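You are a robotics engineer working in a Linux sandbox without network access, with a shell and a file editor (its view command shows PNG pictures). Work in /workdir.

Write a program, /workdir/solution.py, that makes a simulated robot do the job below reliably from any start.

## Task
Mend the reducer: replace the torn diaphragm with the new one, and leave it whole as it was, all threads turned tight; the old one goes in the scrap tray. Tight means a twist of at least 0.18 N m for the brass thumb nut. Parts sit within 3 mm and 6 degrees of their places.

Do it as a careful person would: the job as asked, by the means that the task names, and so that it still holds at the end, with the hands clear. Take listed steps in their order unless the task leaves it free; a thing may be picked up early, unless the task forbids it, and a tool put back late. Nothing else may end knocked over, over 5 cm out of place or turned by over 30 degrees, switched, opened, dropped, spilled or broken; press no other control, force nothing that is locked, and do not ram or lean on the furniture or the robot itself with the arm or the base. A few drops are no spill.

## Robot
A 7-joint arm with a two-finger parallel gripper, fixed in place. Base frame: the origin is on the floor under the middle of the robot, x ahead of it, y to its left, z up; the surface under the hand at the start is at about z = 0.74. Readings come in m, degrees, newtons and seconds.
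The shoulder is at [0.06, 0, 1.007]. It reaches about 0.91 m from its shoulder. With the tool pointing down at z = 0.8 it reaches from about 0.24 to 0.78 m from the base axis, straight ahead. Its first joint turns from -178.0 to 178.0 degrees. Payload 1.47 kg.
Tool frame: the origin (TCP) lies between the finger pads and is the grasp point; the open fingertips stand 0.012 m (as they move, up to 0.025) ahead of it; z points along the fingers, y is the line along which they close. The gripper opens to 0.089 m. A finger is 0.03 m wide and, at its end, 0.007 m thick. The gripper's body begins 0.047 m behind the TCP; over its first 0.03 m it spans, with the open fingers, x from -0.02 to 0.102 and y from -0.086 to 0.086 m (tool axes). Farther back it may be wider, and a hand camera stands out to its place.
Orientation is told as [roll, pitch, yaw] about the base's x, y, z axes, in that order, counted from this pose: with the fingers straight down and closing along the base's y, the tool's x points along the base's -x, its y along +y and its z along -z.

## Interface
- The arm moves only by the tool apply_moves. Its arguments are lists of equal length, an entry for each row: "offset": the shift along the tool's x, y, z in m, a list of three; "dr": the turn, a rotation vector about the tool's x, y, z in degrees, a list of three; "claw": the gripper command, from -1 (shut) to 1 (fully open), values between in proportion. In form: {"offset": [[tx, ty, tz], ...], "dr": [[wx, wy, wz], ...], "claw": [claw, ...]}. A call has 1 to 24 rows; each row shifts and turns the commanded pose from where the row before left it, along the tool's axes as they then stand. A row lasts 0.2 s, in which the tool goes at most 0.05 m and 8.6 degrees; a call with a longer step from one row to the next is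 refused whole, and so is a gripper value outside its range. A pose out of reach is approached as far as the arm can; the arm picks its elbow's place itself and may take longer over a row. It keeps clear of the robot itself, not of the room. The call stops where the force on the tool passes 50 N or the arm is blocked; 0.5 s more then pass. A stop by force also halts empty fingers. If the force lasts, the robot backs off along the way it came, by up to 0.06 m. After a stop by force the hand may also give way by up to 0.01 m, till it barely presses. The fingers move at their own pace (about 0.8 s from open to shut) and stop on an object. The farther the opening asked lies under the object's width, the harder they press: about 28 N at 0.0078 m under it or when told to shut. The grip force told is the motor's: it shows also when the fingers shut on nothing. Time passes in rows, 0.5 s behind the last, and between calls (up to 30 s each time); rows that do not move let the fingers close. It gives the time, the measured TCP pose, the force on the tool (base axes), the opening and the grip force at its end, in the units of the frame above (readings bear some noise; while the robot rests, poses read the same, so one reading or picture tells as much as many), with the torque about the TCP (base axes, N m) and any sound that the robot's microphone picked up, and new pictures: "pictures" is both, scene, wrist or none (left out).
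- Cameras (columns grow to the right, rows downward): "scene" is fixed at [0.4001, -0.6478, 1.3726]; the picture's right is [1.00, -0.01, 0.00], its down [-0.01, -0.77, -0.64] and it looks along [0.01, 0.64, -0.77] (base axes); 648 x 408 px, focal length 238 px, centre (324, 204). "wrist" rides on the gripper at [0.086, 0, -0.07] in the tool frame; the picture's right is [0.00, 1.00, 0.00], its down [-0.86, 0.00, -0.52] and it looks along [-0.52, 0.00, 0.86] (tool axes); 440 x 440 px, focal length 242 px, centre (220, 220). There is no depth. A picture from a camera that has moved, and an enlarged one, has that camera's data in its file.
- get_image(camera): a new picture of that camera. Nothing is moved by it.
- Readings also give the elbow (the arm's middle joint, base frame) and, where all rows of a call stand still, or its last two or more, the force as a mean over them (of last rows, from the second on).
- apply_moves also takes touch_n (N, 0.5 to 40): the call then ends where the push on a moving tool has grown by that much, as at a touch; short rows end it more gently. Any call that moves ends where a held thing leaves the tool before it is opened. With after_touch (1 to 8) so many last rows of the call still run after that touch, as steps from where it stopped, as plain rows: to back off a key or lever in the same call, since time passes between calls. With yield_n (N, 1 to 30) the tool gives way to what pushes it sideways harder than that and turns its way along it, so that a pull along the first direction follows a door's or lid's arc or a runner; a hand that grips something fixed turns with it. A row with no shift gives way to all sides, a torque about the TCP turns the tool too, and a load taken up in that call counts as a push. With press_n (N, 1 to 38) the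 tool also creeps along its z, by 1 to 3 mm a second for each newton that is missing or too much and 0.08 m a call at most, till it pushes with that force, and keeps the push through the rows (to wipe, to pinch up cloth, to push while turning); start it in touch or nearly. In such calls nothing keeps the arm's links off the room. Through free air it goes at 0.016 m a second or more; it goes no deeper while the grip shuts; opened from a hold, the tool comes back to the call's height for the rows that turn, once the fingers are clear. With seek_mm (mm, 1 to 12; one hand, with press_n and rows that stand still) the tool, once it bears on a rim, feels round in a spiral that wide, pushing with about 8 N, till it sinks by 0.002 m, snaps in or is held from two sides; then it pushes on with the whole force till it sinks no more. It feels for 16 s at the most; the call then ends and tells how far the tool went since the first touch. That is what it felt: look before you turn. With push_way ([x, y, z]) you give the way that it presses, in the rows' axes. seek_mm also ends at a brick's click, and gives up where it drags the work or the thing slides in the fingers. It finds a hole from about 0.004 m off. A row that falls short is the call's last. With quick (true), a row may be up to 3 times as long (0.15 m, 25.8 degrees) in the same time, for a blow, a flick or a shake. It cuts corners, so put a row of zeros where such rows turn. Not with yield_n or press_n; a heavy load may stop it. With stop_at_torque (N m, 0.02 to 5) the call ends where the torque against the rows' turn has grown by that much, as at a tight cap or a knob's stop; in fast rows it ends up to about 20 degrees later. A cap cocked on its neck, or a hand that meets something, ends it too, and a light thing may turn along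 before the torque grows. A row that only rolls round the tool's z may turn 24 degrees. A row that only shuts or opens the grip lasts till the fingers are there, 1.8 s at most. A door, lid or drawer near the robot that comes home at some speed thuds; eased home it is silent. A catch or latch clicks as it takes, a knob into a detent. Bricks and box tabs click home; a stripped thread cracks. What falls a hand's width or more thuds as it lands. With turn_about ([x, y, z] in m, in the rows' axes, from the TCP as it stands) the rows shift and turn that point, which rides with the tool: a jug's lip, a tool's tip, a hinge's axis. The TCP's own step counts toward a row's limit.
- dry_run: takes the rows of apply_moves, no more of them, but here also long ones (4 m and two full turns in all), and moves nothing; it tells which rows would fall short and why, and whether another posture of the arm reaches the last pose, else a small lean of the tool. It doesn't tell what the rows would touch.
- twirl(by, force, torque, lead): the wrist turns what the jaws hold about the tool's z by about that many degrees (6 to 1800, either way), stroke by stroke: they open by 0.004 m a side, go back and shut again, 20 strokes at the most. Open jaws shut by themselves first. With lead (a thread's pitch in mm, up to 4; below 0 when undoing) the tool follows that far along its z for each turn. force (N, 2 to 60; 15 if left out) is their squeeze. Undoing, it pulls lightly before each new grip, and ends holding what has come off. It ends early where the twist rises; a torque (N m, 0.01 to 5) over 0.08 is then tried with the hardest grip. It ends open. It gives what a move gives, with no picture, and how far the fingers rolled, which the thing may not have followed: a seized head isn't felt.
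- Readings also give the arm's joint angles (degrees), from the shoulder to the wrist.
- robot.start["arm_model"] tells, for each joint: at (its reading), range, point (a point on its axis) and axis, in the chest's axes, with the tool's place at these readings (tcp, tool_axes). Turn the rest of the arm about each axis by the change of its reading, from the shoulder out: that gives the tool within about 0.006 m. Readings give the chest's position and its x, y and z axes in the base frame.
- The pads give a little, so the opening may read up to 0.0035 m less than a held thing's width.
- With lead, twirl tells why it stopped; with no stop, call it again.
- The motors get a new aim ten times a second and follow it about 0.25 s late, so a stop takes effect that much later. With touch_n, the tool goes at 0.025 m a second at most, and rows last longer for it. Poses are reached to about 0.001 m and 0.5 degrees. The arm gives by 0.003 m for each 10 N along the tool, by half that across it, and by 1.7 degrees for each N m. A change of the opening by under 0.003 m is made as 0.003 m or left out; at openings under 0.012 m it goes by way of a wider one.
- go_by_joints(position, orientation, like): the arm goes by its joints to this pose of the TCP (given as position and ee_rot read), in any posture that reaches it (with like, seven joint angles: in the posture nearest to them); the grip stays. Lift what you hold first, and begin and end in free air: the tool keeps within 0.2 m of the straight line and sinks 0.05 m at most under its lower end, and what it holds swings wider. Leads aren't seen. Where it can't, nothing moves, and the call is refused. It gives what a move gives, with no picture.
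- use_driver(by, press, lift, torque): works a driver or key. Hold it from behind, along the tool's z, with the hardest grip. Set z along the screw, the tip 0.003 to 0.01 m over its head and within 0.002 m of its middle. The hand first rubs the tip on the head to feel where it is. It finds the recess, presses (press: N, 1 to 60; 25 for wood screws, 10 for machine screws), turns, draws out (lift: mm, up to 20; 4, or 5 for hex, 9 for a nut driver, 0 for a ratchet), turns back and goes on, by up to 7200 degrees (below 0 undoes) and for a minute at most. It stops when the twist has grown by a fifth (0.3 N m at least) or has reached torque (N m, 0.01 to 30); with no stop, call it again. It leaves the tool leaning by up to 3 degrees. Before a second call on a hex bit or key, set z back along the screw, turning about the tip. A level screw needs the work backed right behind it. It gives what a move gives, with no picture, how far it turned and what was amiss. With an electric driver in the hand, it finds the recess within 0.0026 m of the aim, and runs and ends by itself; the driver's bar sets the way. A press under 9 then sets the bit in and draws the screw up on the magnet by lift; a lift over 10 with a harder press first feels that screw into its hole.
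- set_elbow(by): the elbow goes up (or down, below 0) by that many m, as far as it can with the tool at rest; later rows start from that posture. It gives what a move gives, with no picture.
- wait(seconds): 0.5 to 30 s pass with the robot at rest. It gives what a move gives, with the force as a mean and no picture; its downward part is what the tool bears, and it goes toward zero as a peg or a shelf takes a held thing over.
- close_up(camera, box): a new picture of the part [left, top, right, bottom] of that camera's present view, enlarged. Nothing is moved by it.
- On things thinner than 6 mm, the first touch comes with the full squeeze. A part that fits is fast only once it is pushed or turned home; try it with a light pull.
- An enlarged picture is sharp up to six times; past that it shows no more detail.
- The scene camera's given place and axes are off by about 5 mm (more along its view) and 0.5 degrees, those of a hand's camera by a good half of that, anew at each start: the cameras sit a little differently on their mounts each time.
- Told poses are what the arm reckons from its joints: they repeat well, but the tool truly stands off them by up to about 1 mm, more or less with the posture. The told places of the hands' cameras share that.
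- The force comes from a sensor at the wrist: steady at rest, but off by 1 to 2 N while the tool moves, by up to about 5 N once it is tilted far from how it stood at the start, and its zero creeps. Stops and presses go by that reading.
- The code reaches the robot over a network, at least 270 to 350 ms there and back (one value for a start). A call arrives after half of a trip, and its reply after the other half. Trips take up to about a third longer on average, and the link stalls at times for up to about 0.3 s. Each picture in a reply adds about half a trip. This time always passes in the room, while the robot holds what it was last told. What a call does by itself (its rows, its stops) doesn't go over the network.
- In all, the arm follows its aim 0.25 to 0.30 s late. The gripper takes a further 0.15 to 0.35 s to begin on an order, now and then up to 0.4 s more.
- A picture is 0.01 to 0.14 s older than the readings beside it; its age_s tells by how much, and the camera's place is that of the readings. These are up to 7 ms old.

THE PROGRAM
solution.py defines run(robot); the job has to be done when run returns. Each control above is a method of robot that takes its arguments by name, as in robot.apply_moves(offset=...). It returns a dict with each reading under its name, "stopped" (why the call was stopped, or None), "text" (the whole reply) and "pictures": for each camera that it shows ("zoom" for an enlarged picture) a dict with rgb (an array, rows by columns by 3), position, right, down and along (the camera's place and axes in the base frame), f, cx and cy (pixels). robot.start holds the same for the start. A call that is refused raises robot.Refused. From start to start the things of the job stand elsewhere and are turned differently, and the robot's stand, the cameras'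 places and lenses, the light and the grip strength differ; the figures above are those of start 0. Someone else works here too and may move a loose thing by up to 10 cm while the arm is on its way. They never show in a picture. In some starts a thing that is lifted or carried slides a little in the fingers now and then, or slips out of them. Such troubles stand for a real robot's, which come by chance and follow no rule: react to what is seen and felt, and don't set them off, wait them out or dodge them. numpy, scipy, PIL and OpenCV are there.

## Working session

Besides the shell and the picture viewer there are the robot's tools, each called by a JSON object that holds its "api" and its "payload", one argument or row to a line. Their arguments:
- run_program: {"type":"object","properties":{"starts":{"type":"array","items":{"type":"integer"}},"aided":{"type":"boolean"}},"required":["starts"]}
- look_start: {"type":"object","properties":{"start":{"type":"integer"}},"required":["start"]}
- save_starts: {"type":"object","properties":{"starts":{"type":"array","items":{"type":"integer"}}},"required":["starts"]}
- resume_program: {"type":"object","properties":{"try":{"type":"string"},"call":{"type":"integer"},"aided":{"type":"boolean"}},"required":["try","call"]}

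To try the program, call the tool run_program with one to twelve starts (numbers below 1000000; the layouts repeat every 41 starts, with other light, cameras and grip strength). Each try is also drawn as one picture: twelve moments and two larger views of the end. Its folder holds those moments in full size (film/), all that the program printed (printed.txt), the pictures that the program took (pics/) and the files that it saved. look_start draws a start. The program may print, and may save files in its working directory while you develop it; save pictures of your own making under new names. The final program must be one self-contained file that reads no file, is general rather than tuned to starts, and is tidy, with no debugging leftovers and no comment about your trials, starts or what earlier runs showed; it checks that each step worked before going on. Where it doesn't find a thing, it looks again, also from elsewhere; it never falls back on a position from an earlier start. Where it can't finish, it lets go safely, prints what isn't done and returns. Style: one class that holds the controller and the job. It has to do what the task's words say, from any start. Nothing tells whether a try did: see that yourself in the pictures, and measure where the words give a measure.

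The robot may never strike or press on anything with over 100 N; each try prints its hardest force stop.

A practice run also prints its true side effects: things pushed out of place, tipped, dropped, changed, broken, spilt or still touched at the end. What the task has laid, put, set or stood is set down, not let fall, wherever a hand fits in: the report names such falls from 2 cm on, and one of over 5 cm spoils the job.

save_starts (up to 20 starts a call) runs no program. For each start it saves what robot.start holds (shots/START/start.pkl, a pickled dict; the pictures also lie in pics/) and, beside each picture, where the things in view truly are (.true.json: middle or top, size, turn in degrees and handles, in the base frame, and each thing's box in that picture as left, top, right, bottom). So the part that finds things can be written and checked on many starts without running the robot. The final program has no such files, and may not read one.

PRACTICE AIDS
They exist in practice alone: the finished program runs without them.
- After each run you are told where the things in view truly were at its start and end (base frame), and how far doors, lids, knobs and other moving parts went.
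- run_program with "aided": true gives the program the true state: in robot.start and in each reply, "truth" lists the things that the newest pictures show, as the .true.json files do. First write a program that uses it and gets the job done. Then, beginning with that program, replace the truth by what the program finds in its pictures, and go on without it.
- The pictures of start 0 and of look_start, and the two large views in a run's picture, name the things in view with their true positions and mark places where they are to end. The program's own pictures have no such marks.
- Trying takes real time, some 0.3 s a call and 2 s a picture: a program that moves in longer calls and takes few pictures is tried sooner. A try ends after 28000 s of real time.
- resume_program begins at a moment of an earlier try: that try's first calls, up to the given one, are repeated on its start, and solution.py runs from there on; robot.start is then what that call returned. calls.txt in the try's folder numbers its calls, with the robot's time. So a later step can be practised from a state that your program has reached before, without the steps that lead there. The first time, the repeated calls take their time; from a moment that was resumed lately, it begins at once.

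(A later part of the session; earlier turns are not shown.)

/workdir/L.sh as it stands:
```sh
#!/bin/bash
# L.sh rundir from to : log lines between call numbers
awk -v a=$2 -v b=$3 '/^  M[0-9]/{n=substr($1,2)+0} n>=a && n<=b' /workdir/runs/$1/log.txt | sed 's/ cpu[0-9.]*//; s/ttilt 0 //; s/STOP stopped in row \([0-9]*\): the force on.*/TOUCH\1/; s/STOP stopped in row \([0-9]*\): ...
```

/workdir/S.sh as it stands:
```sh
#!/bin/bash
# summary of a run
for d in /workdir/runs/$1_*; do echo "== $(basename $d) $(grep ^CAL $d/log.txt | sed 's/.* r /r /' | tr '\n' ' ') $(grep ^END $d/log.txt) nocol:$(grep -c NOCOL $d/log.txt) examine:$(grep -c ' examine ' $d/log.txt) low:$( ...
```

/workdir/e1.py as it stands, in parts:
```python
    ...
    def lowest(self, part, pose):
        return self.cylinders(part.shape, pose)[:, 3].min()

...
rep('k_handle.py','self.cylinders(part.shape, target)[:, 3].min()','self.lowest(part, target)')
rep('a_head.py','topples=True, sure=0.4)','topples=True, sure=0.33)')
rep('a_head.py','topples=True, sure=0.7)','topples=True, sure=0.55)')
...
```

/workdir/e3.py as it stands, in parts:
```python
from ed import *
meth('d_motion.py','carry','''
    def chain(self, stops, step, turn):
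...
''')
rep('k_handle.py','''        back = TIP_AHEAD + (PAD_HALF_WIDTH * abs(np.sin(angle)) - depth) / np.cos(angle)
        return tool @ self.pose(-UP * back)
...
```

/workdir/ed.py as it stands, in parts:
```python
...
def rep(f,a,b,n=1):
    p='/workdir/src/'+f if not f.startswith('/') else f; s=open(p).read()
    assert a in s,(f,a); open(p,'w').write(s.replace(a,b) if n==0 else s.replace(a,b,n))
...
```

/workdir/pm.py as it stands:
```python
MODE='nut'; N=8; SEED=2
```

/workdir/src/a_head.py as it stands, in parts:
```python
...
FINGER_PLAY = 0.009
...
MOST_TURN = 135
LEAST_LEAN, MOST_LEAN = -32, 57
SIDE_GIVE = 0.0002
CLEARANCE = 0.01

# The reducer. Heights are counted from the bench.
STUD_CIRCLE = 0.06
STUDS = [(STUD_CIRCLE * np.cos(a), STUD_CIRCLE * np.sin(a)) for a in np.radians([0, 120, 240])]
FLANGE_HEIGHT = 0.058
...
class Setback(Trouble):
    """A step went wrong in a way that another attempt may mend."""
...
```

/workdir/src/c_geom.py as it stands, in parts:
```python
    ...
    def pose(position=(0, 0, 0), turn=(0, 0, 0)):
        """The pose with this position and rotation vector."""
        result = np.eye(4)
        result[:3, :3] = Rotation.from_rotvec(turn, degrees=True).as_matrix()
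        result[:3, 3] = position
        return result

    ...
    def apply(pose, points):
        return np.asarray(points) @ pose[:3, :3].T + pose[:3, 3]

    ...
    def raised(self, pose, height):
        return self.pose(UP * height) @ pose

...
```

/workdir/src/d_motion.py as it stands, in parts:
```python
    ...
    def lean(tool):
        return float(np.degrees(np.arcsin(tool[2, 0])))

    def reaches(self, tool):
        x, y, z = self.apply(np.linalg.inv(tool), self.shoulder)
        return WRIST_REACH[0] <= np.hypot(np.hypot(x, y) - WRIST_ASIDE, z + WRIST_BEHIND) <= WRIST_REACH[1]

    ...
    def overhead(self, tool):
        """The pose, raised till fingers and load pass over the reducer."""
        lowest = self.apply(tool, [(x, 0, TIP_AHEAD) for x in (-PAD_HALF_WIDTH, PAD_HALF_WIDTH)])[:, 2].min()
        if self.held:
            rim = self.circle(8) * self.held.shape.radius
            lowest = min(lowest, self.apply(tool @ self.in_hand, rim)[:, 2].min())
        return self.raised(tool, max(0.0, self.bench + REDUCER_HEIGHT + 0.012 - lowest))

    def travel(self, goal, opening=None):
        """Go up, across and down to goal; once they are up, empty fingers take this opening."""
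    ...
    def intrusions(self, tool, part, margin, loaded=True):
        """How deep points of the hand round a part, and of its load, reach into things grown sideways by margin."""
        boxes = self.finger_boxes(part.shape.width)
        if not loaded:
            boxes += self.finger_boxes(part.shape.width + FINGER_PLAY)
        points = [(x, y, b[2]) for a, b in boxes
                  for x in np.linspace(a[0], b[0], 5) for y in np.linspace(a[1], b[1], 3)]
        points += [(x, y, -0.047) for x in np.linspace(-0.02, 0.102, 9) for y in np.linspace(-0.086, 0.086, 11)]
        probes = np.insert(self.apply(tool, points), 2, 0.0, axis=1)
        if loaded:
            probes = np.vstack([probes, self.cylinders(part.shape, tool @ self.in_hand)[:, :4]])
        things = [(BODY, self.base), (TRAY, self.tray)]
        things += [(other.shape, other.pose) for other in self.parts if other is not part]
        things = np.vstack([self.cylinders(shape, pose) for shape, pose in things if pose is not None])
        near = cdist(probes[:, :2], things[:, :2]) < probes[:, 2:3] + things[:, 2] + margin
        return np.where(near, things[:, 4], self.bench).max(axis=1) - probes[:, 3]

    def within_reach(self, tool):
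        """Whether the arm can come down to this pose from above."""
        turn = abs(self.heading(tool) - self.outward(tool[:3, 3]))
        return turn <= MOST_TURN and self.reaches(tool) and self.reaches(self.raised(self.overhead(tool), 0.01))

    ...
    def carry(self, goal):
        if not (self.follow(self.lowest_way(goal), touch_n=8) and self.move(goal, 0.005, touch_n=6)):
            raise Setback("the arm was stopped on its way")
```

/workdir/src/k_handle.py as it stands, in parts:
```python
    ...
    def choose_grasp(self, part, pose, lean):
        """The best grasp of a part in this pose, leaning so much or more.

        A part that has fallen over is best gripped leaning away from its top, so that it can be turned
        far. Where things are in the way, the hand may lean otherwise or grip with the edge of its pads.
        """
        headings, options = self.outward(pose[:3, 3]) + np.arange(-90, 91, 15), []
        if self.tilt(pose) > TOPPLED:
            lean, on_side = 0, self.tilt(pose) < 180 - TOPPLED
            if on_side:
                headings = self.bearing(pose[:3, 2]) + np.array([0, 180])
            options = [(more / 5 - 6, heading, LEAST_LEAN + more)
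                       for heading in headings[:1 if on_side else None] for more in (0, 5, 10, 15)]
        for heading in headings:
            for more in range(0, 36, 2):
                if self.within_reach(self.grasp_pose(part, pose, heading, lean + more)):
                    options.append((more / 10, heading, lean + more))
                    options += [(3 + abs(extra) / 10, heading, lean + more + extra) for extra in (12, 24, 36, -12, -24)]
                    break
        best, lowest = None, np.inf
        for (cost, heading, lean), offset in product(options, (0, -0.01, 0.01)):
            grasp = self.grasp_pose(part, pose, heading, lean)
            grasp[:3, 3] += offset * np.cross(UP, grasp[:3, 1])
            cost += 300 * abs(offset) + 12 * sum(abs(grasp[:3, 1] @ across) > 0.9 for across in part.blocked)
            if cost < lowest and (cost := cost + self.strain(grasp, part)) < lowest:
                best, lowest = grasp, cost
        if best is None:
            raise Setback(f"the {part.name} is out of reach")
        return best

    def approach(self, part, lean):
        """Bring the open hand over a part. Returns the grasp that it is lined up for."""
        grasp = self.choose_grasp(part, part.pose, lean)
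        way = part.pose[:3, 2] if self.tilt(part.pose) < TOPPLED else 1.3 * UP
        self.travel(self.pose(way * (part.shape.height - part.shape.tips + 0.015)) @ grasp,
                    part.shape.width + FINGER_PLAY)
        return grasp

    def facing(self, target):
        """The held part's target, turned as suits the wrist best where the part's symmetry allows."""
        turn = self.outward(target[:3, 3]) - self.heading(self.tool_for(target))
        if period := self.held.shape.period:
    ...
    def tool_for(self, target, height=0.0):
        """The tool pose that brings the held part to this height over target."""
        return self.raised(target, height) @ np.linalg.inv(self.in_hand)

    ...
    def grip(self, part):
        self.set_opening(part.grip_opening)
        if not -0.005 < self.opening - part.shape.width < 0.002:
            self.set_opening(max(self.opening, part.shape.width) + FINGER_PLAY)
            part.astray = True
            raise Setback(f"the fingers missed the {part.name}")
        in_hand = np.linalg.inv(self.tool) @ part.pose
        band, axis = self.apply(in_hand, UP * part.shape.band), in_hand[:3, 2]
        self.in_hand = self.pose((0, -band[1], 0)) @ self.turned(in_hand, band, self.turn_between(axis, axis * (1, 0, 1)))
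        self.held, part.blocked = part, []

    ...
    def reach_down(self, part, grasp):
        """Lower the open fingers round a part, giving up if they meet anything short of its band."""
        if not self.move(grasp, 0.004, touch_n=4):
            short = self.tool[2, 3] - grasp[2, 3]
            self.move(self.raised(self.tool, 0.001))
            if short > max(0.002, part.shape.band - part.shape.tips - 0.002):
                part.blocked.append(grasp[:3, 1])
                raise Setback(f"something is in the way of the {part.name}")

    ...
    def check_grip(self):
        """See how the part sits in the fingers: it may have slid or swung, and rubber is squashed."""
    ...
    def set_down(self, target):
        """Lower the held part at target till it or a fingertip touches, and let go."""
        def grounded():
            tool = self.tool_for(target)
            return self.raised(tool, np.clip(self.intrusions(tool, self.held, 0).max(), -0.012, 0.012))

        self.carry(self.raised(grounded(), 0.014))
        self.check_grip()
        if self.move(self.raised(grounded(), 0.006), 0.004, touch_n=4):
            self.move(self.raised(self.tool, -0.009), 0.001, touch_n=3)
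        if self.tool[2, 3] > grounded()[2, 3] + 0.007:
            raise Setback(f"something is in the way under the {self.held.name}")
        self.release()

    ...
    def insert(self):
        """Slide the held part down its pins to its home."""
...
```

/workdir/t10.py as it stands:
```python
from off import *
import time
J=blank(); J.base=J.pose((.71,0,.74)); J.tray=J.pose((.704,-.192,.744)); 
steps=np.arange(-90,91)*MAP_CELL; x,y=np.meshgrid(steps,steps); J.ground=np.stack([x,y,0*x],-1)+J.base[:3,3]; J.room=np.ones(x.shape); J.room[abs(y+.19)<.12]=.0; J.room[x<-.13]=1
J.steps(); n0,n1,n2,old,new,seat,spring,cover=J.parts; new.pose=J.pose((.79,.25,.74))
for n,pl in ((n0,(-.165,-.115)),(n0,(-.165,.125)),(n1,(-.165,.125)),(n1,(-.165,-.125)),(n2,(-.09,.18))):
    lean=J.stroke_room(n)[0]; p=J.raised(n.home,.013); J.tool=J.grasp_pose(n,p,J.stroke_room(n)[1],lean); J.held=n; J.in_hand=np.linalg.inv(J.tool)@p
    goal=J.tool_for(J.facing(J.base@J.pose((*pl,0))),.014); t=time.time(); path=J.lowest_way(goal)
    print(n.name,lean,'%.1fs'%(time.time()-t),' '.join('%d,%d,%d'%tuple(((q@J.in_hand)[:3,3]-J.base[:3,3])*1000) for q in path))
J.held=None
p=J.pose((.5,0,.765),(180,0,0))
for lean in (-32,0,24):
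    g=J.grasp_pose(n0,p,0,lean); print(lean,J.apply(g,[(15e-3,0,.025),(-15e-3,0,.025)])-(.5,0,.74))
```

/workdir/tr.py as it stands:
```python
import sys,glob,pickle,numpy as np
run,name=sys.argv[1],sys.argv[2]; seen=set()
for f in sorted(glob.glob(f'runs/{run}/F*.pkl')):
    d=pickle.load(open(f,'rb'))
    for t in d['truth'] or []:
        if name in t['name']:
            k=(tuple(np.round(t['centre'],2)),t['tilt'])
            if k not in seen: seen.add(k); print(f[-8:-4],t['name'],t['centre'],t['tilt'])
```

{"api": "run_program", "payload": {
  "starts": [26,27,28,29],
  "aided": true
}}

```text
start 26: the program ran to its end; ended at 1085 s after 449 calls; force stops 0; side effects: none; picture: runs/025_start26/film.png
truly, at the start (base frame, m): diaphragm middle [0.605, -0.284, 0.751], turned 44.0 degrees; reducer cover middle [0.476, -0.476, 0.827], turned -135.0 degrees; brass thumb nut middle [0.509, -0.509, 0.817], turned -135.0 degrees; brass thumb nut middle [0.482, -0.409, 0.817], turned -135.0 degrees; brass thumb nut middle [0.409, -0.482, 0.817], turned -135.0 degrees; torn diaphragm middle [0.476, -0.476, 0.809], turned -135.0 degrees; scrap top [0.375, -0.668, 0.744], turned -120.0 degrees
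truly, at the end (base frame, m): diaphragm middle [0.605, -0.284, 0.751], turned 44.0 degrees; reducer cover middle [0.476, -0.476, 0.827], turned -135.0 degrees; brass thumb nut middle [0.509, -0.509, 0.817], turned -135.0 degrees; brass thumb nut middle [0.83, -0.261, 0.753], turned -158.0 degrees; brass thumb nut middle [0.409, -0.482, 0.817], turned -135.0 degrees; scrap top [0.375, -0.668, 0.744], turned -120.0 degrees; scrap tray middle [0.375, -0.668, 0.757], turned -120.0 degrees; reducer leaflet middle [0.662, -0.704, 0.873], turned -138.0 degrees; temperature sensor middle [0.724, -0.181, 0.765], turned -135.0 degrees
Trying again: the left thumb nut slipped out of the fingers.
Trying again: something is in the way under the left thumb nut.
Trying again: the left thumb nut is out of reach.
Trying again: the left thumb nut is out of reach.
Trying again: the left thumb nut is out of reach.
Trying again: the left thumb nut is out of reach.
Trying again: the left thumb nut is out of reach.
Stopped: the left thumb nut is out of reach. Not done: take off the left thumb nut, lose the left thumb nut, take off the left thumb nut, lose the left thumb nut, take off the left thumb nut, lose the left thumb nut, take off the left thumb nut, lose the left thumb nut, take off the left thumb nut, lose the left thumb nut, take off the left thumb nut.

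start 27: the program ran to its end; ended at 1034 s after 429 calls; force stops 0; side effects: none; picture: runs/025_start27/film.png
truly, at the start (base frame, m): diaphragm middle [0.52, 0.345, 0.751], turned 134.0 degrees; reducer cover middle [0.673, 0.2, 0.827], turned -90.0 degrees; brass thumb nut middle [0.72, 0.2, 0.817], turned -90.0 degrees; brass thumb nut middle [0.63, 0.252, 0.817], turned -90.0 degrees; brass thumb nut middle [0.63, 0.148, 0.817], turned -90.0 degrees; torn diaphragm middle [0.673, 0.2, 0.809], turned -90.0 degrees
truly, at the end (base frame, m): diaphragm middle [0.439, 0.351, 0.751], turned 136.0 degrees; reducer cover middle [0.673, 0.2, 0.827], turned -90.0 degrees; brass thumb nut middle [0.78, 0.094, 0.753], turned 50.0 degrees; brass thumb nut middle [0.63, 0.252, 0.817], turned -90.0 degrees; brass thumb nut middle [0.63, 0.148, 0.817], turned -90.0 degrees; scrap top [0.756, -0.022, 0.744], turned -80.0 degrees; scrap tray middle [0.756, -0.022, 0.757], turned -80.0 degrees; reducer leaflet middle [1.023, 0.135, 0.873], turned -84.0 degrees
truly, parts that move: brown carton front top flap turns from 90 (shut) to 0 (open) degrees: 0 at the start, 0 to 0 on the way, 0 at the end; brown carton back top flap turns from 90 (shut) to 0 (open) degrees: 0 at the start, 0 to 0 on the way, 0 at the end; brown carton left top flap turns from 90 (shut) to 0 (open) degrees: 0 at the start, 0 to 0 on the way, 0 at the end
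Trying again: something is in the way of the far thumb nut.
Trying again: the fingers missed the far thumb nut.
Trying again: something is in the way of the far thumb nut.
Trying again: something is in the way of the far thumb nut.
Trying again: the arm was stopped on its way.
Trying again: the arm was stopped on its way.
Trying again: the arm was stopped on its way.
Trying again: the arm was stopped on its way.
Trying again: the arm was stopped on its way.
Stopped: the arm was stopped on its way. Not done: take off the far thumb nut, lose the far thumb nut, take off the far thumb nut, lose the far thumb nut, take off the far thumb nut, lose the far thumb nut, take off the far thumb nut, lose the far thumb nut, take off the far thumb nut, lose the far thumb nut, take off the far thumb nut.

start 28: the program ran to its end; ended at 1422 s after 607 calls; force stops 0; side effects: none; picture: runs/025_start28/film.png
truly, at the start (base frame, m): diaphragm middle [0.644, 0.3, 0.751], turned 133.0 degrees; reducer cover middle [0.673, 0.05, 0.827], turned -90.0 degrees; brass thumb nut middle [0.72, 0.05, 0.817], turned -90.0 degrees; brass thumb nut middle [0.63, 0.102, 0.817], turned -90.0 degrees; brass thumb nut middle [0.63, -0.002, 0.817], turned -90.0 degrees; torn diaphragm middle [0.673, 0.05, 0.809], turned -90.0 degrees; scrap top [0.75, -0.171, 0.744], turned -86.0 degrees; temperature sensor middle [0.64, 0.434, 0.765], turned -90.0 degrees; plunger middle [0.64, 0.472, 0.757], turned -90.0 degrees; plunger middle [0.64, 0.51, 0.757], turned -90.0 degrees
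truly, at the end (base frame, m): diaphragm middle [0.644, 0.3, 0.751], turned 133.0 degrees; reducer cover middle [0.673, 0.05, 0.827], turned -90.0 degrees; brass thumb nut middle [0.72, 0.05, 0.817], turned -90.0 degrees; brass thumb nut middle [0.63, 0.102, 0.817], turned -90.0 degrees; brass thumb nut middle [0.495, 0.165, 0.752], turned -23.0 degrees; torn diaphragm middle [0.673, 0.05, 0.809], turned -90.0 degrees; scrap top [0.75, -0.171, 0.744], turned -86.0 degrees; scrap tray middle [0.75, -0.171, 0.757], turned -86.0 degrees; reducer leaflet middle [0.968, 0.077, 0.873], turned -87.0 degrees; temperature sensor middle [0.64, 0.434, 0.765], turned -90.0 degrees
The diaphragm is replaced and the reducer is whole and tight.

start 29: the program ran to its end; ended at 3165 s after 1335 calls; force stops 0; side effects: none; picture: runs/025_start29/film.png
truly, at the start (base frame, m): diaphragm middle [0.587, 0.214, 0.751], turned 27.0 degrees; reducer cover middle [0.673, 0.05, 0.827], turned -90.0 degrees; brass thumb nut middle [0.72, 0.05, 0.817], turned -90.0 degrees; brass thumb nut middle [0.63, 0.102, 0.817], turned -90.0 degrees; brass thumb nut middle [0.63, -0.002, 0.817], turned -90.0 degrees; torn diaphragm middle [0.673, 0.05, 0.809], turned -90.0 degrees; scrap top [0.663, -0.154, 0.744], turned -104.0 degrees
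truly, at the end (base frame, m): diaphragm middle [0.587, 0.214, 0.751], turned 27.0 degrees; reducer cover middle [0.673, 0.05, 0.827], turned -90.0 degrees; brass thumb nut middle [0.72, 0.05, 0.817], turned -90.0 degrees; brass thumb nut middle [0.63, 0.102, 0.817], turned -90.0 degrees; torn diaphragm middle [0.673, 0.05, 0.809], turned -90.0 degrees; scrap top [0.666, -0.161, 0.744], turned -104.0 degrees; scrap tray middle [0.666, -0.161, 0.757], turned -104.0 degrees; reducer leaflet middle [0.954, -0.016, 0.873], turned -89.0 degrees; temperature sensor middle [0.64, 0.434, 0.765], turned -90.0 degrees
Trying again: the right thumb nut slipped out of the fingers.
Trying again: the right thumb nut was not found.
Trying again: the right thumb nut was not found.
Trying again: the right thumb nut was not found.
Trying again: the right thumb nut was not found.
Trying again: the right thumb nut was not found.
Stopped: the right thumb nut was not found. Not done: take off the right thumb nut, lose the right thumb nut, take off the right thumb nut.
```

```bash
cd /workdir; ./S.sh 025 | sed 's/ttilt.*//' | uniq -w 30; for s in 26 27 29; do echo $s; python3 tr.py 025_start$s nut | tail -n +4 | sed 's/brass thumb nut //' | tr '\n' ';' | tail -c 500; echo; done
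```

```text
== 025_start26 r 0.619  END t 1085.0 nocol:2 examine:32 low:F58 
SLIP c120 left at [-54.8, 54.5, 74.9]  
SLIP c168 left at [-141.3, -13.7, 20.4]  
SLIP c187 left at [-145.6, -28.4, 30.2]  w 0.0
SETBACK something is in the way under the left call 237
SLIP c294 left at [-52.0, 72.7, 74.6]  
SETBACK the left is out of reach call 401
== 025_start27 r 0.633  END t 1033.5 nocol:0 examine:21 low:
SLIP c118 far at [5.6, -111.5, 44.9]  
SLIP c171 far at [71.7, -41.9, 60.3]  
SETBACK something is in the way of the far call 187
SETBACK the fingers missed the far call 203
SETBACK something is in the way of the far call 221
SLIP c329 far at [52.4, -95.9, 47.7]  
SETBACK the arm was stopped on its way call 345
== 025_start28 r 0.602  END t 1422.1 nocol:0 examine:16 low:
SLIP c113 right at [-77.6, -78.2, 44.8]  
SLIP c177 right at [-165.1, 114.9, 30.1]  w 0.0
SLIP c252 right at [-43.0, -59.4, 81.7]  
SLIP c313 right at [-164.8, 115.2, 29.8]  
SLIP c381 right at [-70.4, -74.3, 63.4]  w 0.0
SLIP c443 right at [-155.7, 86.0, 30.2]  w 0.0
SLIP c512 right at [-43.0, -59.7, 82.2]  
SLIP c572 right at [-33.9, -52.0, 93.6]  
== 025_start29 r 0.601  END t 3165.3 nocol:11 examine:223 low:
SLIP c117 right at [-72.7, -76.1, 48.1]  
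SLIP c185 right at [-137.6, -148.5, 30.0]  
SLIP c224 right at [-191.6, 105.2, 39.1]  w 0.0
SLIP c290 right at [-46.8, -61.2, 81.4]  
SLIP c356 right at [-167.6, -128.1, 29.5]  
SLIP c404 right at [-60.5, -69.2, 67.7]  
SLIP c471 right at [-155.3, -116.9, 29.7]  
SLIP c513 right at [-49.7, -54.4, 80.5]  
SETBACK the right was not found call 663
26
F029 [0.277, -0.401, 0.764] 0;F030 [0.276, -0.402, 0.752] 0;F036 [0.462, -0.387, 0.762] 0;F047 [0.356, -0.382, 0.752] 0;F054 [0.277, -0.399, 0.775] 147;F058 [0.277, -0.409, 0.774] 91;F059 [0.277, -0.401, 0.773] 92;F060 [0.274, -0.387, 0.753] 90;F063 [0.473, -0.266, 0.766] 1;F064 [0.471, -0.267, 0.752] 0;F070 [0.83, -0.261, 0.753] 90;
27
F029 [0.529, 0.045, 0.775] 0;F030 [0.532, 0.045, 0.752] 0;F036 [0.583, 0.058, 0.753] 90;F039 [0.504, 0.035, 0.766] 11;F040 [0.502, 0.036, 0.752] 0;F047 [0.749, 0.091, 0.752] 180;F073 [0.53, 0.038, 0.778] 110;F074 [0.532, 0.029, 0.753] 90;F077 [0.531, 0.045, 0.767] 1;F084 [0.78, 0.094, 0.753] 90;
29
72, 0.165, 0.765] 88;F054 [0.474, 0.166, 0.753] 90;F060 [0.496, -0.08, 0.773] 91;F061 [0.494, -0.081, 0.753] 90;F064 [0.5, -0.075, 0.766] 1;F065 [0.5, -0.074, 0.752] 0;F071 [0.565, -0.069, 0.752] 180;F074 [0.492, -0.085, 0.773] 123;F075 [0.487, -0.096, 0.753] 90;F078 [0.495, -0.08, 0.767] 6;F079 [0.494, -0.079, 0.752] 0;F085 [0.421, 0.128, 0.753] 90;F095 [0.521, -0.141, 0.752] 180;F098 [0.492, -0.08, 0.771] 91;F109 [0.491, -0.092, 0.753] 90;F112 [0.47, 0.17, 0.765] 2;F113 [0.47, 0.171, 0.752] 0;
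```

```bash
cd /workdir && ./L.sh 025_start27 332 362 200; ./L.sh 025_start27 174 240 170 | grep -v "travel<"; ./L.sh 025_start26 228 240 170; python3 -c "
import cv2
a=cv2.imread('runs/025_start29/film.png')[600:]; b=cv2.imread('runs/025_start27/film.png')[600:,760:1160]; cv2.imwrite('pics/a.png',cv2.hconcat([a,b]))"
```

```text
M332 t806 travel<choose_place p[.7128,.104,.8918] r[-.1,-.2,-178.1] F[-.2,-.4,.2] Mz.00 w.0099 g0 j[1,-1,7]  
M333 t809 travel<choose_place p[.603,.0045,.9481] r[.0,10.1,-179.2] F[-.2,-.2,.3] Mz.01 w.0888 g0 j[0,0,0]  
M335 t812 travel<choose_place p[.5277,.0436,.9483] r[-.2,9.9,-174.7] F[.4,-.8,.1] Mz.03 w.0888 g0 j[1,0,0]  
M337 t814 travel<locate p[.676,.0981,.9731] r[.1,20.0,-171.1] F[.0,-.6,-.4] Mz.03 w.0888 g0 j[3,-1,1]  
F84 examine nut sh .59 p[790.4,85.5,757.2] tilt 93.7 ERR [.9,-.5,3.4] ttilt 90 z[.738,.768]
M340 t823 travel<examine p[.7326,.0916,.9004] r[.1,19.8,-171.8] F[.3,-.5,.5] Mz.04 w.0888 g0 j[2,-2,0]  
M342 t826 travel<examine p[.7173,.2195,.901] r[.3,20.2,-172.2] F[.3,-.4,.2] Mz.04 w.0888 g0 j[0,-7,16]  
F85 resolve nut sh .52 p[790.2,85.9,753.4] tilt 90.6 ERR [.7,-.1,.3] ttilt 90 z[.738,.768]
F86 resolve nut sh .87 p[789.9,85.7,752.6] tilt 90.7 ERR [.4,-.2,-.6] ttilt 90 z[.738,.768]
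M344 t834 travel<approach p[.7533,.1167,.893] r[-.1,45.5,139.1] F[.0,-.3,.2] Mz.01 w.0347 g0 j[-38,-27,83]  
M345 t839 travel<approach p[.7561,.1154,.8194] r[-.5,45.6,138.7] F[2.0,-.7,1.9] Mz-.08 w.0347 g0 j[-38,-27,89] TOUCH9
SETBACK the arm was stopped on its way call 345
M346 t841 travel<choose_place p[.755,.1167,.8944] r[.2,46.3,139.3] F[.5,-.6,-.1] Mz-.02 w.0347 g0 j[-38,-27,84]  
M347 t843 travel<choose_place p[.7552,.1157,.9337] r[-.6,45.9,138.7] F[.0,-.4,-.1] Mz.01 w.0888 g0 j[-38,-27,80]  
M348 t844 take_posture<travel p[.7556,.1155,.9333] r[-.8,45.9,138.7] F[.1,-.3,.3] Mz.00 w.0888 g0 j[-60,5,61]  
M349 t847 travel<choose_place p[.5261,.0457,.9475] r[.3,10.2,-174.5] F[.3,-.8,-.1] Mz.03 w.0888 g0 j[-54,-12,9]  
M351 t849 travel<locate p[.5269,.0447,.9881] r[.0,9.9,-174.8] F[.5,-.1,.5] Mz-.01 w.0888 g0 j[-53,-14,11]  
M352 t851 take_posture<travel p[.5264,.0452,.9873] r[.1,10.1,-174.7] F[.5,-.5,-.2] Mz.01 w.0888 g0 j[0,0,0]  
M353 t854 travel<locate p[.7529,.0804,.9747] r[-.1,19.7,-173.6] F[.6,-.2,.2] Mz.01 w.0888 g0 j[0,0,0]  
F87 examine nut sh .62 p[789.8,87.0,743.7] tilt 89.9 ERR [.2,.9,-9.2] ttilt 90 z[.738,.768]
M356 t861 travel<examine p[.7328,.0924,.8945] r[.0,20.2,-172.0] F[.0,-.4,.2] Mz.03 w.0888 g0 j[1,0,0]  
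M358 t864 travel<examine p[.7144,.2197,.8943] r[.1,20.1,-172.1] F[.0,-1.0,.1] Mz.05 w.0888 g0 j[0,-6,15]  
F88 resolve nut sh .50 p[790.1,85.7,753.1] tilt 90.3 ERR [.6,-.3,.0] ttilt 90 z[.738,.768]
F89 resolve nut sh .85 p[789.9,85.6,752.3] tilt 91.3 ERR [.3,-.4,-1.0] ttilt 90 z[.738,.768]
M360 t872 travel<approach p[.7541,.1168,.8943] r[-.2,45.7,139.4] F[.5,-.3,-.2] Mz-.04 w.0352 g0 j[-40,-25,82]  
M361 t876 travel<approach p[.756,.1159,.8197] r[-.3,45.5,139.4] F[1.0,-.9,.6] Mz-.02 w.0352 g0 j[-39,-24,87] TOUCH9
SETBACK the arm was stopped on its way call 361
M362 t878 travel<choose_place p[.7552,.1173,.8943] r[-.3,45.6,139.4] F[.1,-.3,-.4] Mz.00 w.0352 g0 j[-40,-24,81]  
F47 examine nut sh .92 p[749.4,82.6,724.5] tilt 19.4 ERR [-.3,-4.3,-15.7] ttilt 180 z[.74,.765]
F48 resolve nut sh .46 p[750.9,89.5,767.1] tilt 173.3 ERR [1.4,-.3,2.7] ttilt 180 z[.74,.765]
F49 resolve nut sh .75 p[750.4,91.2,765.1] tilt 178.5 ERR [1.4,.3,.6] ttilt 180 z[.74,.765]
M186 t433 reach_down<pick p[.7426,.1105,.7798] r[-.5,37.7,112.2] F[-.2,-.3,.2] Mz.02 w.0357 g0 j[-32,-11,97] TOUCH11
M187 t434 reach_down<pick p[.7428,.1107,.7798] r[-.5,37.8,112.2] F[.0,-.3,-.3] Mz.00 w.0357 g0 j[-32,-11,97]  
SETBACK something is in the way of the far thumb nut call 187
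F50 examine nut sh 1.00 p[750.1,91.2,723.6] tilt .6 ERR [1.0,.1,-15.9] ttilt 180 z[.74,.765]
F51 resolve nut sh .46 p[750.8,89.7,767.0] tilt 174.4 ERR [1.4,-.4,2.6] ttilt 180 z[.74,.765]
F52 resolve nut sh .75 p[750.4,91.1,765.2] tilt 178.6 ERR [1.4,.2,.7] ttilt 180 z[.74,.765]
M200 t470 reach_down<pick p[.7428,.1113,.779] r[-.3,37.7,112.7] F[.2,.1,1.0] Mz-.04 w.0347 g0 j[-52,13,84] TOUCH11
M201 t471 reach_down<pick p[.7428,.1096,.7802] r[-.2,37.9,112.7] F[.6,-.2,.5] Mz-.05 w.0347 g0 j[-52,13,84]  
M202 t473 grip<pick p[.743,.1102,.7801] r[-.2,37.8,112.7] F[.4,-.3,.3] Mz-.06 w.0205 g28 j[-52,13,84]  
M203 t475 grip<pick p[.743,.1101,.7801] r[-.2,37.8,112.7] F[.6,-.3,.3] Mz-.06 w.0352 g0 j[-52,13,84]  
SETBACK the fingers missed the far thumb nut call 203
M206 t481 take_posture<travel p[.7431,.1097,.9355] r[-.2,37.8,112.3] F[.3,-.5,.1] Mz-.03 w.0888 g0 j[-69,22,72]  
M210 t489 take_posture<travel p[.5285,.0444,.9892] r[.1,10.1,-174.2] F[.3,.0,.2] Mz.00 w.0888 g0 j[0,0,0]  
F53 examine nut sh 1.00 p[750.6,91.0,723.2] tilt 1.8 
F54 resolve nut sh .47 p[752.0,89.9,766.4] tilt 173.8 
F55 resolve nut sh .74 p[751.5,91.6,764.3] tilt 178.7 
M220 t519 reach_down<pick p[.7447,.1101,.7802] r[-.1,37.9,112.2] F[.1,-.3,.6] Mz-.01 w.0357 g0 j[-33,-10,96] TOUCH11
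M221 t520 reach_down<pick p[.745,.1104,.7814] r[-.1,38.1,112.2] F[.3,-.1,.1] Mz-.04 w.0357 g0 j[-33,-10,96]  
SETBACK something is in the way of the far thumb nut call 221
M224 t526 take_posture<travel p[.7446,.1106,.9349] r[.2,38.2,112.6] F[.4,.0,.0] Mz-.03 w.0888 g0 j[-69,23,72]  
M228 t536 take_posture<travel p[.5268,.0447,.9868] r[-.4,10.1,-175.0] F[.1,-.4,-.1] Mz.01 w.0888 g0 j[0,0,0]  
F56 examine nut sh 1.00 p[751.0,91.6,723.5] tilt .0 
F57 resolve nut sh .41 p[750.0,94.7,739.2] tilt 15.6 
F58 resolve nut sh .45 p[752.8,85.8,774.2] tilt 164.7 
F59 examine nut sh .27 p[684.0,153.5,764.0] tilt 25.3 
F60 examine nut sh .28 p[847.6,-100.7,728.0] tilt 43.2 
F61 examine nut sh .28 p[688.8,-128.9,727.3] tilt 42.2 
F62 examine nut sh .81 p[628.2,149.3,799.5] tilt .5 
M228 t518 travel<approach p[.374,-.311,.935] r[.0,19.9,118.1] F[.6,.8,.3] Mz-.06 w.0356 g0 j[-42,-33,43]  
M229 t519 take_posture<travel p[.374,-.311,.9348] r[.0,19.9,118.1] F[.6,.5,.2] Mz-.05 w.0356 g0 j[-42,-33,43]  
M230 t521 travel<approach p[.282,-.4185,.8952] r[.1,-31.9,102.9] F[.1,-.3,1.2] Mz-.02 w.0356 g0 j[-49,28,-6]  
M231 t526 travel<approach p[.2799,-.4192,.8121] r[.1,-31.9,102.9] F[-.4,-.2,1.0] Mz-.03 w.0356 g0 j[-46,32,-9]  
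M232 t529 reach_down<pick p[.2813,-.4189,.77] r[.1,-31.9,102.9] F[-.1,-.2,1.2] Mz-.02 w.0356 g0 j[-43,34,-9]  
M233 t530 grip<pick p[.2814,-.4189,.7701] r[.0,-31.9,102.9] F[-.1,-.2,1.4] Mz-.03 w.0257 g28 j[-43,34,-9]  
M234 t536 carry<carry p[.2766,-.3771,.7973] r[-.1,56.7,88.6] F[.8,2.6,-1.6] Mz-.10 w.0208 g28 j[-32,51,24]  
M235 t538 carry<carry p[.2777,-.3778,.7807] r[-.3,57.1,87.9] F[.4,2.4,-1.7] Mz-.05 w.0208 g28 j[-30,50,27]  
F58 check_grip nut sh .58 p[277.0,-391.8,782.7] tilt 109.9 ERR [-5.4,-.5,4.4] ttilt 91 z[.759,.788] band [13.4,.2,28.7] d [7.4,.2,4.1] rot [-.0,-18.6,-.3]
M237 t541 set_down<park p[.2767,-.3714,.7836] r[-1.1,71.0,87.0] F[.7,3.2,-1.9] Mz-.10 w.0208 g28 j[-27,62,33] STOP stopped in row 5: the arm was blocked (hand on somethin
SETBACK something is in the way under the left thumb nut call 237
M238 t544 travel<choose_place p[.2761,-.3707,.8876] r[-1.2,71.0,86.8] F[.3,3.3,-1.8] Mz-.05 w.0208 g28 j[-38,65,14]  EXTRA {'hardest press of base,trunk or arm so far': '
M239 t547 travel<choose_place p[.3911,-.2136,.954] r[.0,9.9,147.4] F[.3,.1,.3] Mz-.01 w.0208 g28 j[-89,141,-142]  EXTRA {'hardest press of base,trunk or arm so far': '37 
```

View /workdir/pics/a.png

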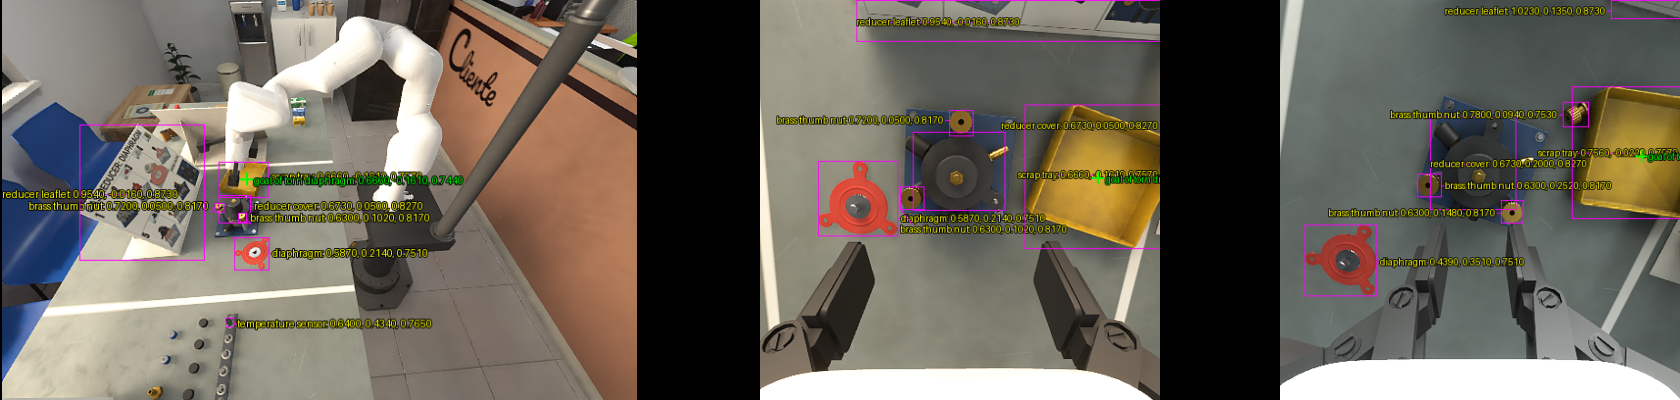

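```bash
cd /workdir && cat > e4.py <<'EOF'
from ed import *
rep('d_motion.py','''        points += [(x, y, -0.047) for x in np.linspace(-0.02, 0.102, 9) for y in np.linspace(-0.086, 0.086, 11)]
        probes = np.insert(self.apply(tool, points), 2, 0.0, axis=1)''','''        probes = np.insert(self.apply(tool, points + PALM + WRIST), 2, 0.0, axis=1)''')
rep('a_head.py','''CLEARANCE = 0.01
''','''CLEARANCE = 0.01
PALM = list(product(np.linspace(-0.02, 0.102, 9), np.linspace(-0.086, 0.086, 11), [-0.047]))
WRIST = [*product([-0.058], (-0.03, 0, 0.03), np.linspace(-0.085, -0.19, 6)),
         *product([-0.11], (-0.05, 0, 0.05), (-0.22, -0.25))]
''')
rep('k_handle.py','if not -0.005 < self.opening','if not -0.0058 < self.opening')
rep('k_handle.py','''        self.carry(self.raised(grounded(), 0.014))
        self.check_grip()
''','''        self.carry(self.raised(grounded(), 0.014))
        self.check_grip()
        if not LEAST_LEAN - 3 < self.lean(self.tool_for(target)) < MOST_LEAN + 3:
            target = self.tool @ self.in_hand
            target = self.raised(target, self.bench - self.lowest(self.held, target))
''')
rep('k_handle.py','''        self.travel(self.pose(way * (part.shape.height - part.shape.tips + 0.015)) @ grasp,
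                    part.shape.width + FINGER_PLAY)
        return grasp''','''        try:
            self.travel(self.pose(way * (part.shape.height - part.shape.tips + 0.015)) @ grasp,
                        part.shape.width + FINGER_PLAY)
        except Setback:
            part.blocked.append(grasp)
            raise
        return grasp''')
rep('k_handle.py','part.blocked.append(grasp[:3, 1])','part.blocked.append(grasp)')
rep('k_handle.py','''            cost += 300 * abs(offset) + 12 * sum(abs(grasp[:3, 1] @ across) > 0.9 for across in part.blocked)
''','''            cost += 300 * abs(offset) + 20 * sum(np.allclose(grasp, other, atol=0.2) for other in part.blocked)
''')
rep('k_handle.py','''            part.astray = True
            raise Setback(f"the fingers missed''','''            part.astray = True
            part.blocked.append(self.tool)
            raise Setback(f"the fingers missed''')
rep('k_handle.py','for more in range(0, 36, 2):','for more in range(0, 46, 2):')
rep('d_motion.py','''        return turn <= MOST_TURN and self.reaches(tool) and self.reaches(self.raised(self.overhead(tool), 0.01))''',
'''        return (turn <= MOST_TURN and self.lean(tool) < MOST_LEAN + 1
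                and self.reaches(tool) and self.reaches(self.raised(self.overhead(tool), 0.01)))''')
EOF
python3 e4.py; python3 t10.py | head -1;  echo "MODE='seat'; N=2; SEED=2" > pm.py; cat ps.py pm.py > px.py; ./mk.sh px.py
```

```text
far thumb nut 4 0.8s 60,0,92 60,0,106 60,-3,94 60,-14,90 60,-22,82 60,-29,74 60,-39,72 60,-49,68 60,-54,54 60,-68,54 60,-83,54 60,-93,51 56,-103,51 41,-104,51 26,-105,51 11,-106,51 -2,-106,50 -17,-107,49 -32,-108,49 -47,-109,47 -56,-109,44 -71,-110,44 -86,-111,44 -101,-111,44 -112,-112,41 -118,-112,32 -130,-113,30 -134,-113,17 -145,-114,13 -160,-114,13 -165,-114,13
1707 solution.py
```

{"api": "run_program", "payload": {
  "starts": [1,2,4,5,6,8],
  "aided": true
}}

```text
start 1: the program ran to its end; ended at 1274 s after 564 calls; force stops 0; side effects: none; picture: runs/026_start1/film.png
truly, at the start (base frame, m): diaphragm middle [0.741, 0.273, 0.751], turned -88.0 degrees; reducer cover middle [0.723, 0.1, 0.827], turned -90.0 degrees; brass thumb nut middle [0.77, 0.1, 0.817], turned -90.0 degrees; brass thumb nut middle [0.68, 0.152, 0.817], turned -90.0 degrees; brass thumb nut middle [0.68, 0.048, 0.817], turned -90.0 degrees; torn diaphragm middle [0.723, 0.1, 0.809], turned -90.0 degrees; scrap top [0.754, -0.096, 0.744], turned -72.0 degrees
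truly, at the end (base frame, m): diaphragm middle [0.723, 0.1, 0.809], turned -90.0 degrees; spring seat middle [0.71, 0.101, 0.809], turned -113.0 degrees; reducer spring middle [0.71, 0.1, 0.825], turned -113.0 degrees; reducer cover middle [0.474, 0.058, 0.767], turned -90.0 degrees; brass thumb nut middle [0.526, 0.179, 0.752], turned 96.0 degrees; brass thumb nut middle [0.579, -0.056, 0.752], turned 116.0 degrees; brass thumb nut middle [0.565, 0.24, 0.752], turned 160.0 degrees; torn diaphragm middle [0.773, -0.111, 0.755], turned -107.0 degrees; scrap top [0.755, -0.096, 0.744], turned -72.0 degrees; scrap tray middle [0.755, -0.096, 0.757], turned -72.0 degrees; reducer leaflet middle [1.045, 0.02, 0.873], turned -76.0 degrees
truly, parts that move: brown carton front top flap turns from 90 (shut) to 0 (open) degrees: 0 at the start, 0 to 0 on the way, 0 at the end
Trying again: the spring seat slipped out of the fingers.
Trying again: the new diaphragm slipped out of the fingers.
Trying again: the spring seat slipped out of the fingers.
The diaphragm is replaced and the reducer is whole and tight.

start 2: the program ran to its end; ended at 1142 s after 523 calls; force stops 0; side effects: none; picture: runs/026_start2/film.png
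truly, at the start (base frame, m): diaphragm middle [0.679, 0.167, 0.751], turned -160.0 degrees; reducer cover middle [0.673, 0.0, 0.827], turned -90.0 degrees; brass thumb nut middle [0.72, 0.0, 0.817], turned -90.0 degrees; brass thumb nut middle [0.63, 0.052, 0.817], turned -90.0 degrees; brass thumb nut middle [0.63, -0.052, 0.817], turned -90.0 degrees; torn diaphragm middle [0.673, 0.0, 0.809], turned -90.0 degrees; scrap top [0.692, -0.194, 0.744], turned -94.0 degrees
truly, at the end (base frame, m): diaphragm middle [0.654, -0.011, 0.809], turned 150.0 degrees; spring seat middle [0.661, 0.0, 0.809], turned -77.0 degrees; reducer spring middle [0.66, 0.0, 0.825], turned -69.0 degrees; reducer cover middle [0.474, 0.004, 0.767], turned -90.0 degrees; brass thumb nut middle [0.496, -0.115, 0.752], turned 120.0 degrees; brass thumb nut middle [0.499, 0.125, 0.752], turned 152.0 degrees; brass thumb nut middle [0.546, -0.165, 0.752], turned 117.0 degrees; torn diaphragm middle [0.696, -0.204, 0.755], turned -107.0 degrees; scrap top [0.692, -0.194, 0.744], turned -94.0 degrees; scrap tray middle [0.692, -0.194, 0.757], turned -94.0 degrees; reducer leaflet middle [0.999, -0.016, 0.873], turned -98.0 degrees; temperature sensor middle [0.64, 0.384, 0.765], turned -90.0 degrees
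Trying again: the spring seat slipped out of the fingers.
Trying again: the new diaphragm slipped out of the fingers.
Trying again: the spring seat slipped out of the fingers.
The diaphragm is replaced and the reducer is whole and tight.

start 4: the program ran to its end; ended at 1561 s after 674 calls; force stops 0; side effects: none; picture: runs/026_start4/film.png
truly, at the start (base frame, m): diaphragm middle [0.751, 0.194, 0.751], turned -143.0 degrees; reducer cover middle [0.673, 0.0, 0.827], turned -90.0 degrees; brass thumb nut middle [0.72, 0.0, 0.817], turned -90.0 degrees; brass thumb nut middle [0.63, 0.052, 0.817], turned -90.0 degrees; brass thumb nut middle [0.63, -0.052, 0.817], turned -90.0 degrees; torn diaphragm middle [0.673, 0.0, 0.809], turned -90.0 degrees; scrap top [0.752, -0.203, 0.744], turned -85.0 degrees
truly, at the end (base frame, m): diaphragm middle [0.654, -0.012, 0.809], turned 150.0 degrees; spring seat middle [0.66, -0.001, 0.809], turned -123.0 degrees; reducer spring middle [0.66, -0.002, 0.825], turned 95.0 degrees; reducer cover middle [0.473, 0.005, 0.767], turned -90.0 degrees; brass thumb nut middle [0.495, -0.115, 0.752], turned 120.0 degrees; brass thumb nut middle [0.5, 0.125, 0.752], turned 149.0 degrees; brass thumb nut middle [0.56, 0.174, 0.752], turned 155.0 degrees; torn diaphragm middle [0.759, -0.217, 0.755], turned -106.0 degrees; scrap top [0.751, -0.203, 0.744], turned -85.0 degrees; scrap tray middle [0.751, -0.203, 0.757], turned -85.0 degrees; reducer leaflet middle [0.966, -0.016, 0.873], turned -94.0 degrees; temperature sensor middle [0.64, 0.384, 0.765], turned -90.0 degrees
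Trying again: the spring seat slipped out of the fingers.
Trying again: the new diaphragm slipped out of the fingers.
Trying again: the spring seat slipped out of the fingers.
Trying again: the arm was stopped on its way.
The diaphragm is replaced and the reducer is whole and tight.

start 5: the program ran to its end; ended at 1105 s after 495 calls; force stops 0; side effects: none; picture: runs/026_start5/film.png
truly, at the start (base frame, m): diaphragm middle [0.696, 0.32, 0.751], turned -122.0 degrees; reducer cover middle [0.673, 0.15, 0.827], turned -90.0 degrees; brass thumb nut middle [0.72, 0.15, 0.817], turned -90.0 degrees; brass thumb nut middle [0.63, 0.202, 0.817], turned -90.0 degrees; brass thumb nut middle [0.63, 0.098, 0.817], turned -90.0 degrees; torn diaphragm middle [0.673, 0.15, 0.809], turned -90.0 degrees; scrap top [0.673, -0.049, 0.744], turned -80.0 degrees; nozzle set box middle [0.415, -0.49, 0.757], turned 3.0 degrees; brown carton left top flap middle [0.625, -0.505, 0.748], turned to 0.0 degrees (shut 90.0, open 0.0); carton leaflet middle [0.795, -0.277, 0.873], turned 0.0 degrees; fuel switch box middle [0.415, -0.59, 0.755], turned -5.0 degrees; brown carton front top flap middle [0.66, -0.501, 0.742], turned to 0.0 degrees (shut 90.0, open 0.0); scrap tray middle [0.673, -0.049, 0.757], turned -80.0 degrees
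truly, at the end (base frame, m): diaphragm middle [0.673, 0.15, 0.809], turned -90.0 degrees; spring seat middle [0.66, 0.15, 0.809], turned -103.0 degrees; reducer spring middle [0.659, 0.151, 0.825], turned -107.0 degrees; reducer cover middle [0.479, 0.105, 0.767], turned -90.0 degrees; brass thumb nut middle [0.476, 0.23, 0.752], turned 157.0 degrees; brass thumb nut middle [0.52, -0.011, 0.752], turned 98.0 degrees; brass thumb nut middle [0.52, 0.294, 0.752], turned 152.0 degrees; torn diaphragm middle [0.686, -0.064, 0.755], turned -107.0 degrees; scrap top [0.673, -0.049, 0.744], turned -80.0 degrees; scrap tray middle [0.673, -0.049, 0.757], turned -80.0 degrees; reducer leaflet middle [0.997, 0.153, 0.873], turned -76.0 degrees
truly, parts that move: brown carton left top flap turns from 90 (shut) to 0 (open) degrees: 0 at the start, 0 to 0 on the way, 0 at the end; brown carton front top flap turns from 90 (shut) to 0 (open) degrees: 0 at the start, 0 to 0 on the way, 0 at the end
Trying again: the spring seat slipped out of the fingers.
Trying again: the new diaphragm slipped out of the fingers.
Trying again: the spring seat slipped out of the fingers.
The diaphragm is replaced and the reducer is whole and tight.

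start 6: the program ran to its end; ended at 1145 s after 530 calls; force stops 0; side effects: none; picture: runs/026_start6/film.png
truly, at the start (base frame, m): diaphragm middle [0.703, -0.376, 0.751], turned -159.0 degrees; reducer cover middle [0.476, -0.476, 0.827], turned -135.0 degrees; brass thumb nut middle [0.509, -0.509, 0.817], turned -135.0 degrees; brass thumb nut middle [0.482, -0.409, 0.817], turned -135.0 degrees; brass thumb nut middle [0.409, -0.482, 0.817], turned -135.0 degrees; torn diaphragm middle [0.476, -0.476, 0.809], turned -135.0 degrees; scrap top [0.404, -0.691, 0.744], turned -131.0 degrees; temperature sensor middle [0.724, -0.181, 0.765], turned -135.0 degrees
truly, at the end (base frame, m): diaphragm middle [0.476, -0.476, 0.809], turned -135.0 degrees; spring seat middle [0.467, -0.467, 0.809], turned 150.0 degrees; reducer spring middle [0.467, -0.467, 0.825], turned 143.0 degrees; reducer cover middle [0.361, -0.311, 0.767], turned -135.0 degrees; brass thumb nut middle [0.278, -0.402, 0.752], turned 73.0 degrees; brass thumb nut middle [0.472, -0.267, 0.752], turned 102.0 degrees; brass thumb nut middle [0.267, -0.472, 0.752], turned 68.0 degrees; torn diaphragm middle [0.4, -0.706, 0.755], turned -149.0 degrees; scrap top [0.404, -0.691, 0.744], turned -131.0 degrees; scrap tray middle [0.404, -0.691, 0.757], turned -131.0 degrees; reducer leaflet middle [0.67, -0.745, 0.873], turned -138.0 degrees
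Trying again: the spring seat slipped out of the fingers.
Trying again: the new diaphragm slipped out of the fingers.
Trying again: the new diaphragm slipped out of the fingers.
Trying again: the new diaphragm slipped out of the fingers.
Trying again: the spring seat slipped out of the fingers.
The diaphragm is replaced and the reducer is whole and tight.

start 8: the program ran to its end; ended at 932 s after 417 calls; force stops 0; side effects: none; picture: runs/026_start8/film.png
truly, at the start (base frame, m): diaphragm middle [0.373, -0.556, 0.751], turned 112.0 degrees; reducer cover middle [0.2, -0.673, 0.827], turned -180.0 degrees; brass thumb nut middle [0.2, -0.72, 0.817], turned -180.0 degrees; brass thumb nut middle [0.252, -0.63, 0.817], turned -180.0 degrees; brass thumb nut middle [0.148, -0.63, 0.817], turned -180.0 degrees; torn diaphragm middle [0.2, -0.673, 0.809], turned -180.0 degrees; scrap top [0.0, -0.705, 0.744], turned 170.0 degrees
truly, at the end (base frame, m): diaphragm middle [0.373, -0.556, 0.751], turned 112.0 degrees; spring seat middle [0.178, -0.572, 0.747], turned 165.0 degrees; reducer spring middle [0.177, -0.571, 0.764], turned 165.0 degrees; reducer cover middle [0.155, -0.478, 0.767], turned 180.0 degrees; brass thumb nut middle [0.045, -0.53, 0.752], turned 28.0 degrees; torn diaphragm middle [0.2, -0.672, 0.809], turned 180.0 degrees; scrap top [0.0, -0.705, 0.744], turned 170.0 degrees; scrap tray middle [0.0, -0.705, 0.757], turned 170.0 degrees; reducer leaflet middle [0.146, -0.961, 0.873], turned 179.0 degrees
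Trying again: the spring seat slipped out of the fingers.
Trying again: the fingers missed the spring seat.
Trying again: the fingers missed the spring seat.
Trying again: the fingers missed the spring seat.
Trying again: the fingers missed the spring seat.
Stopped: the fingers missed the spring seat. Not done: take off the spring seat, take off the spring, scrap the torn diaphragm, arm the new diaphragm, fit the new diaphragm, arm the spring seat, fit the spring seat, fit the spring.
```

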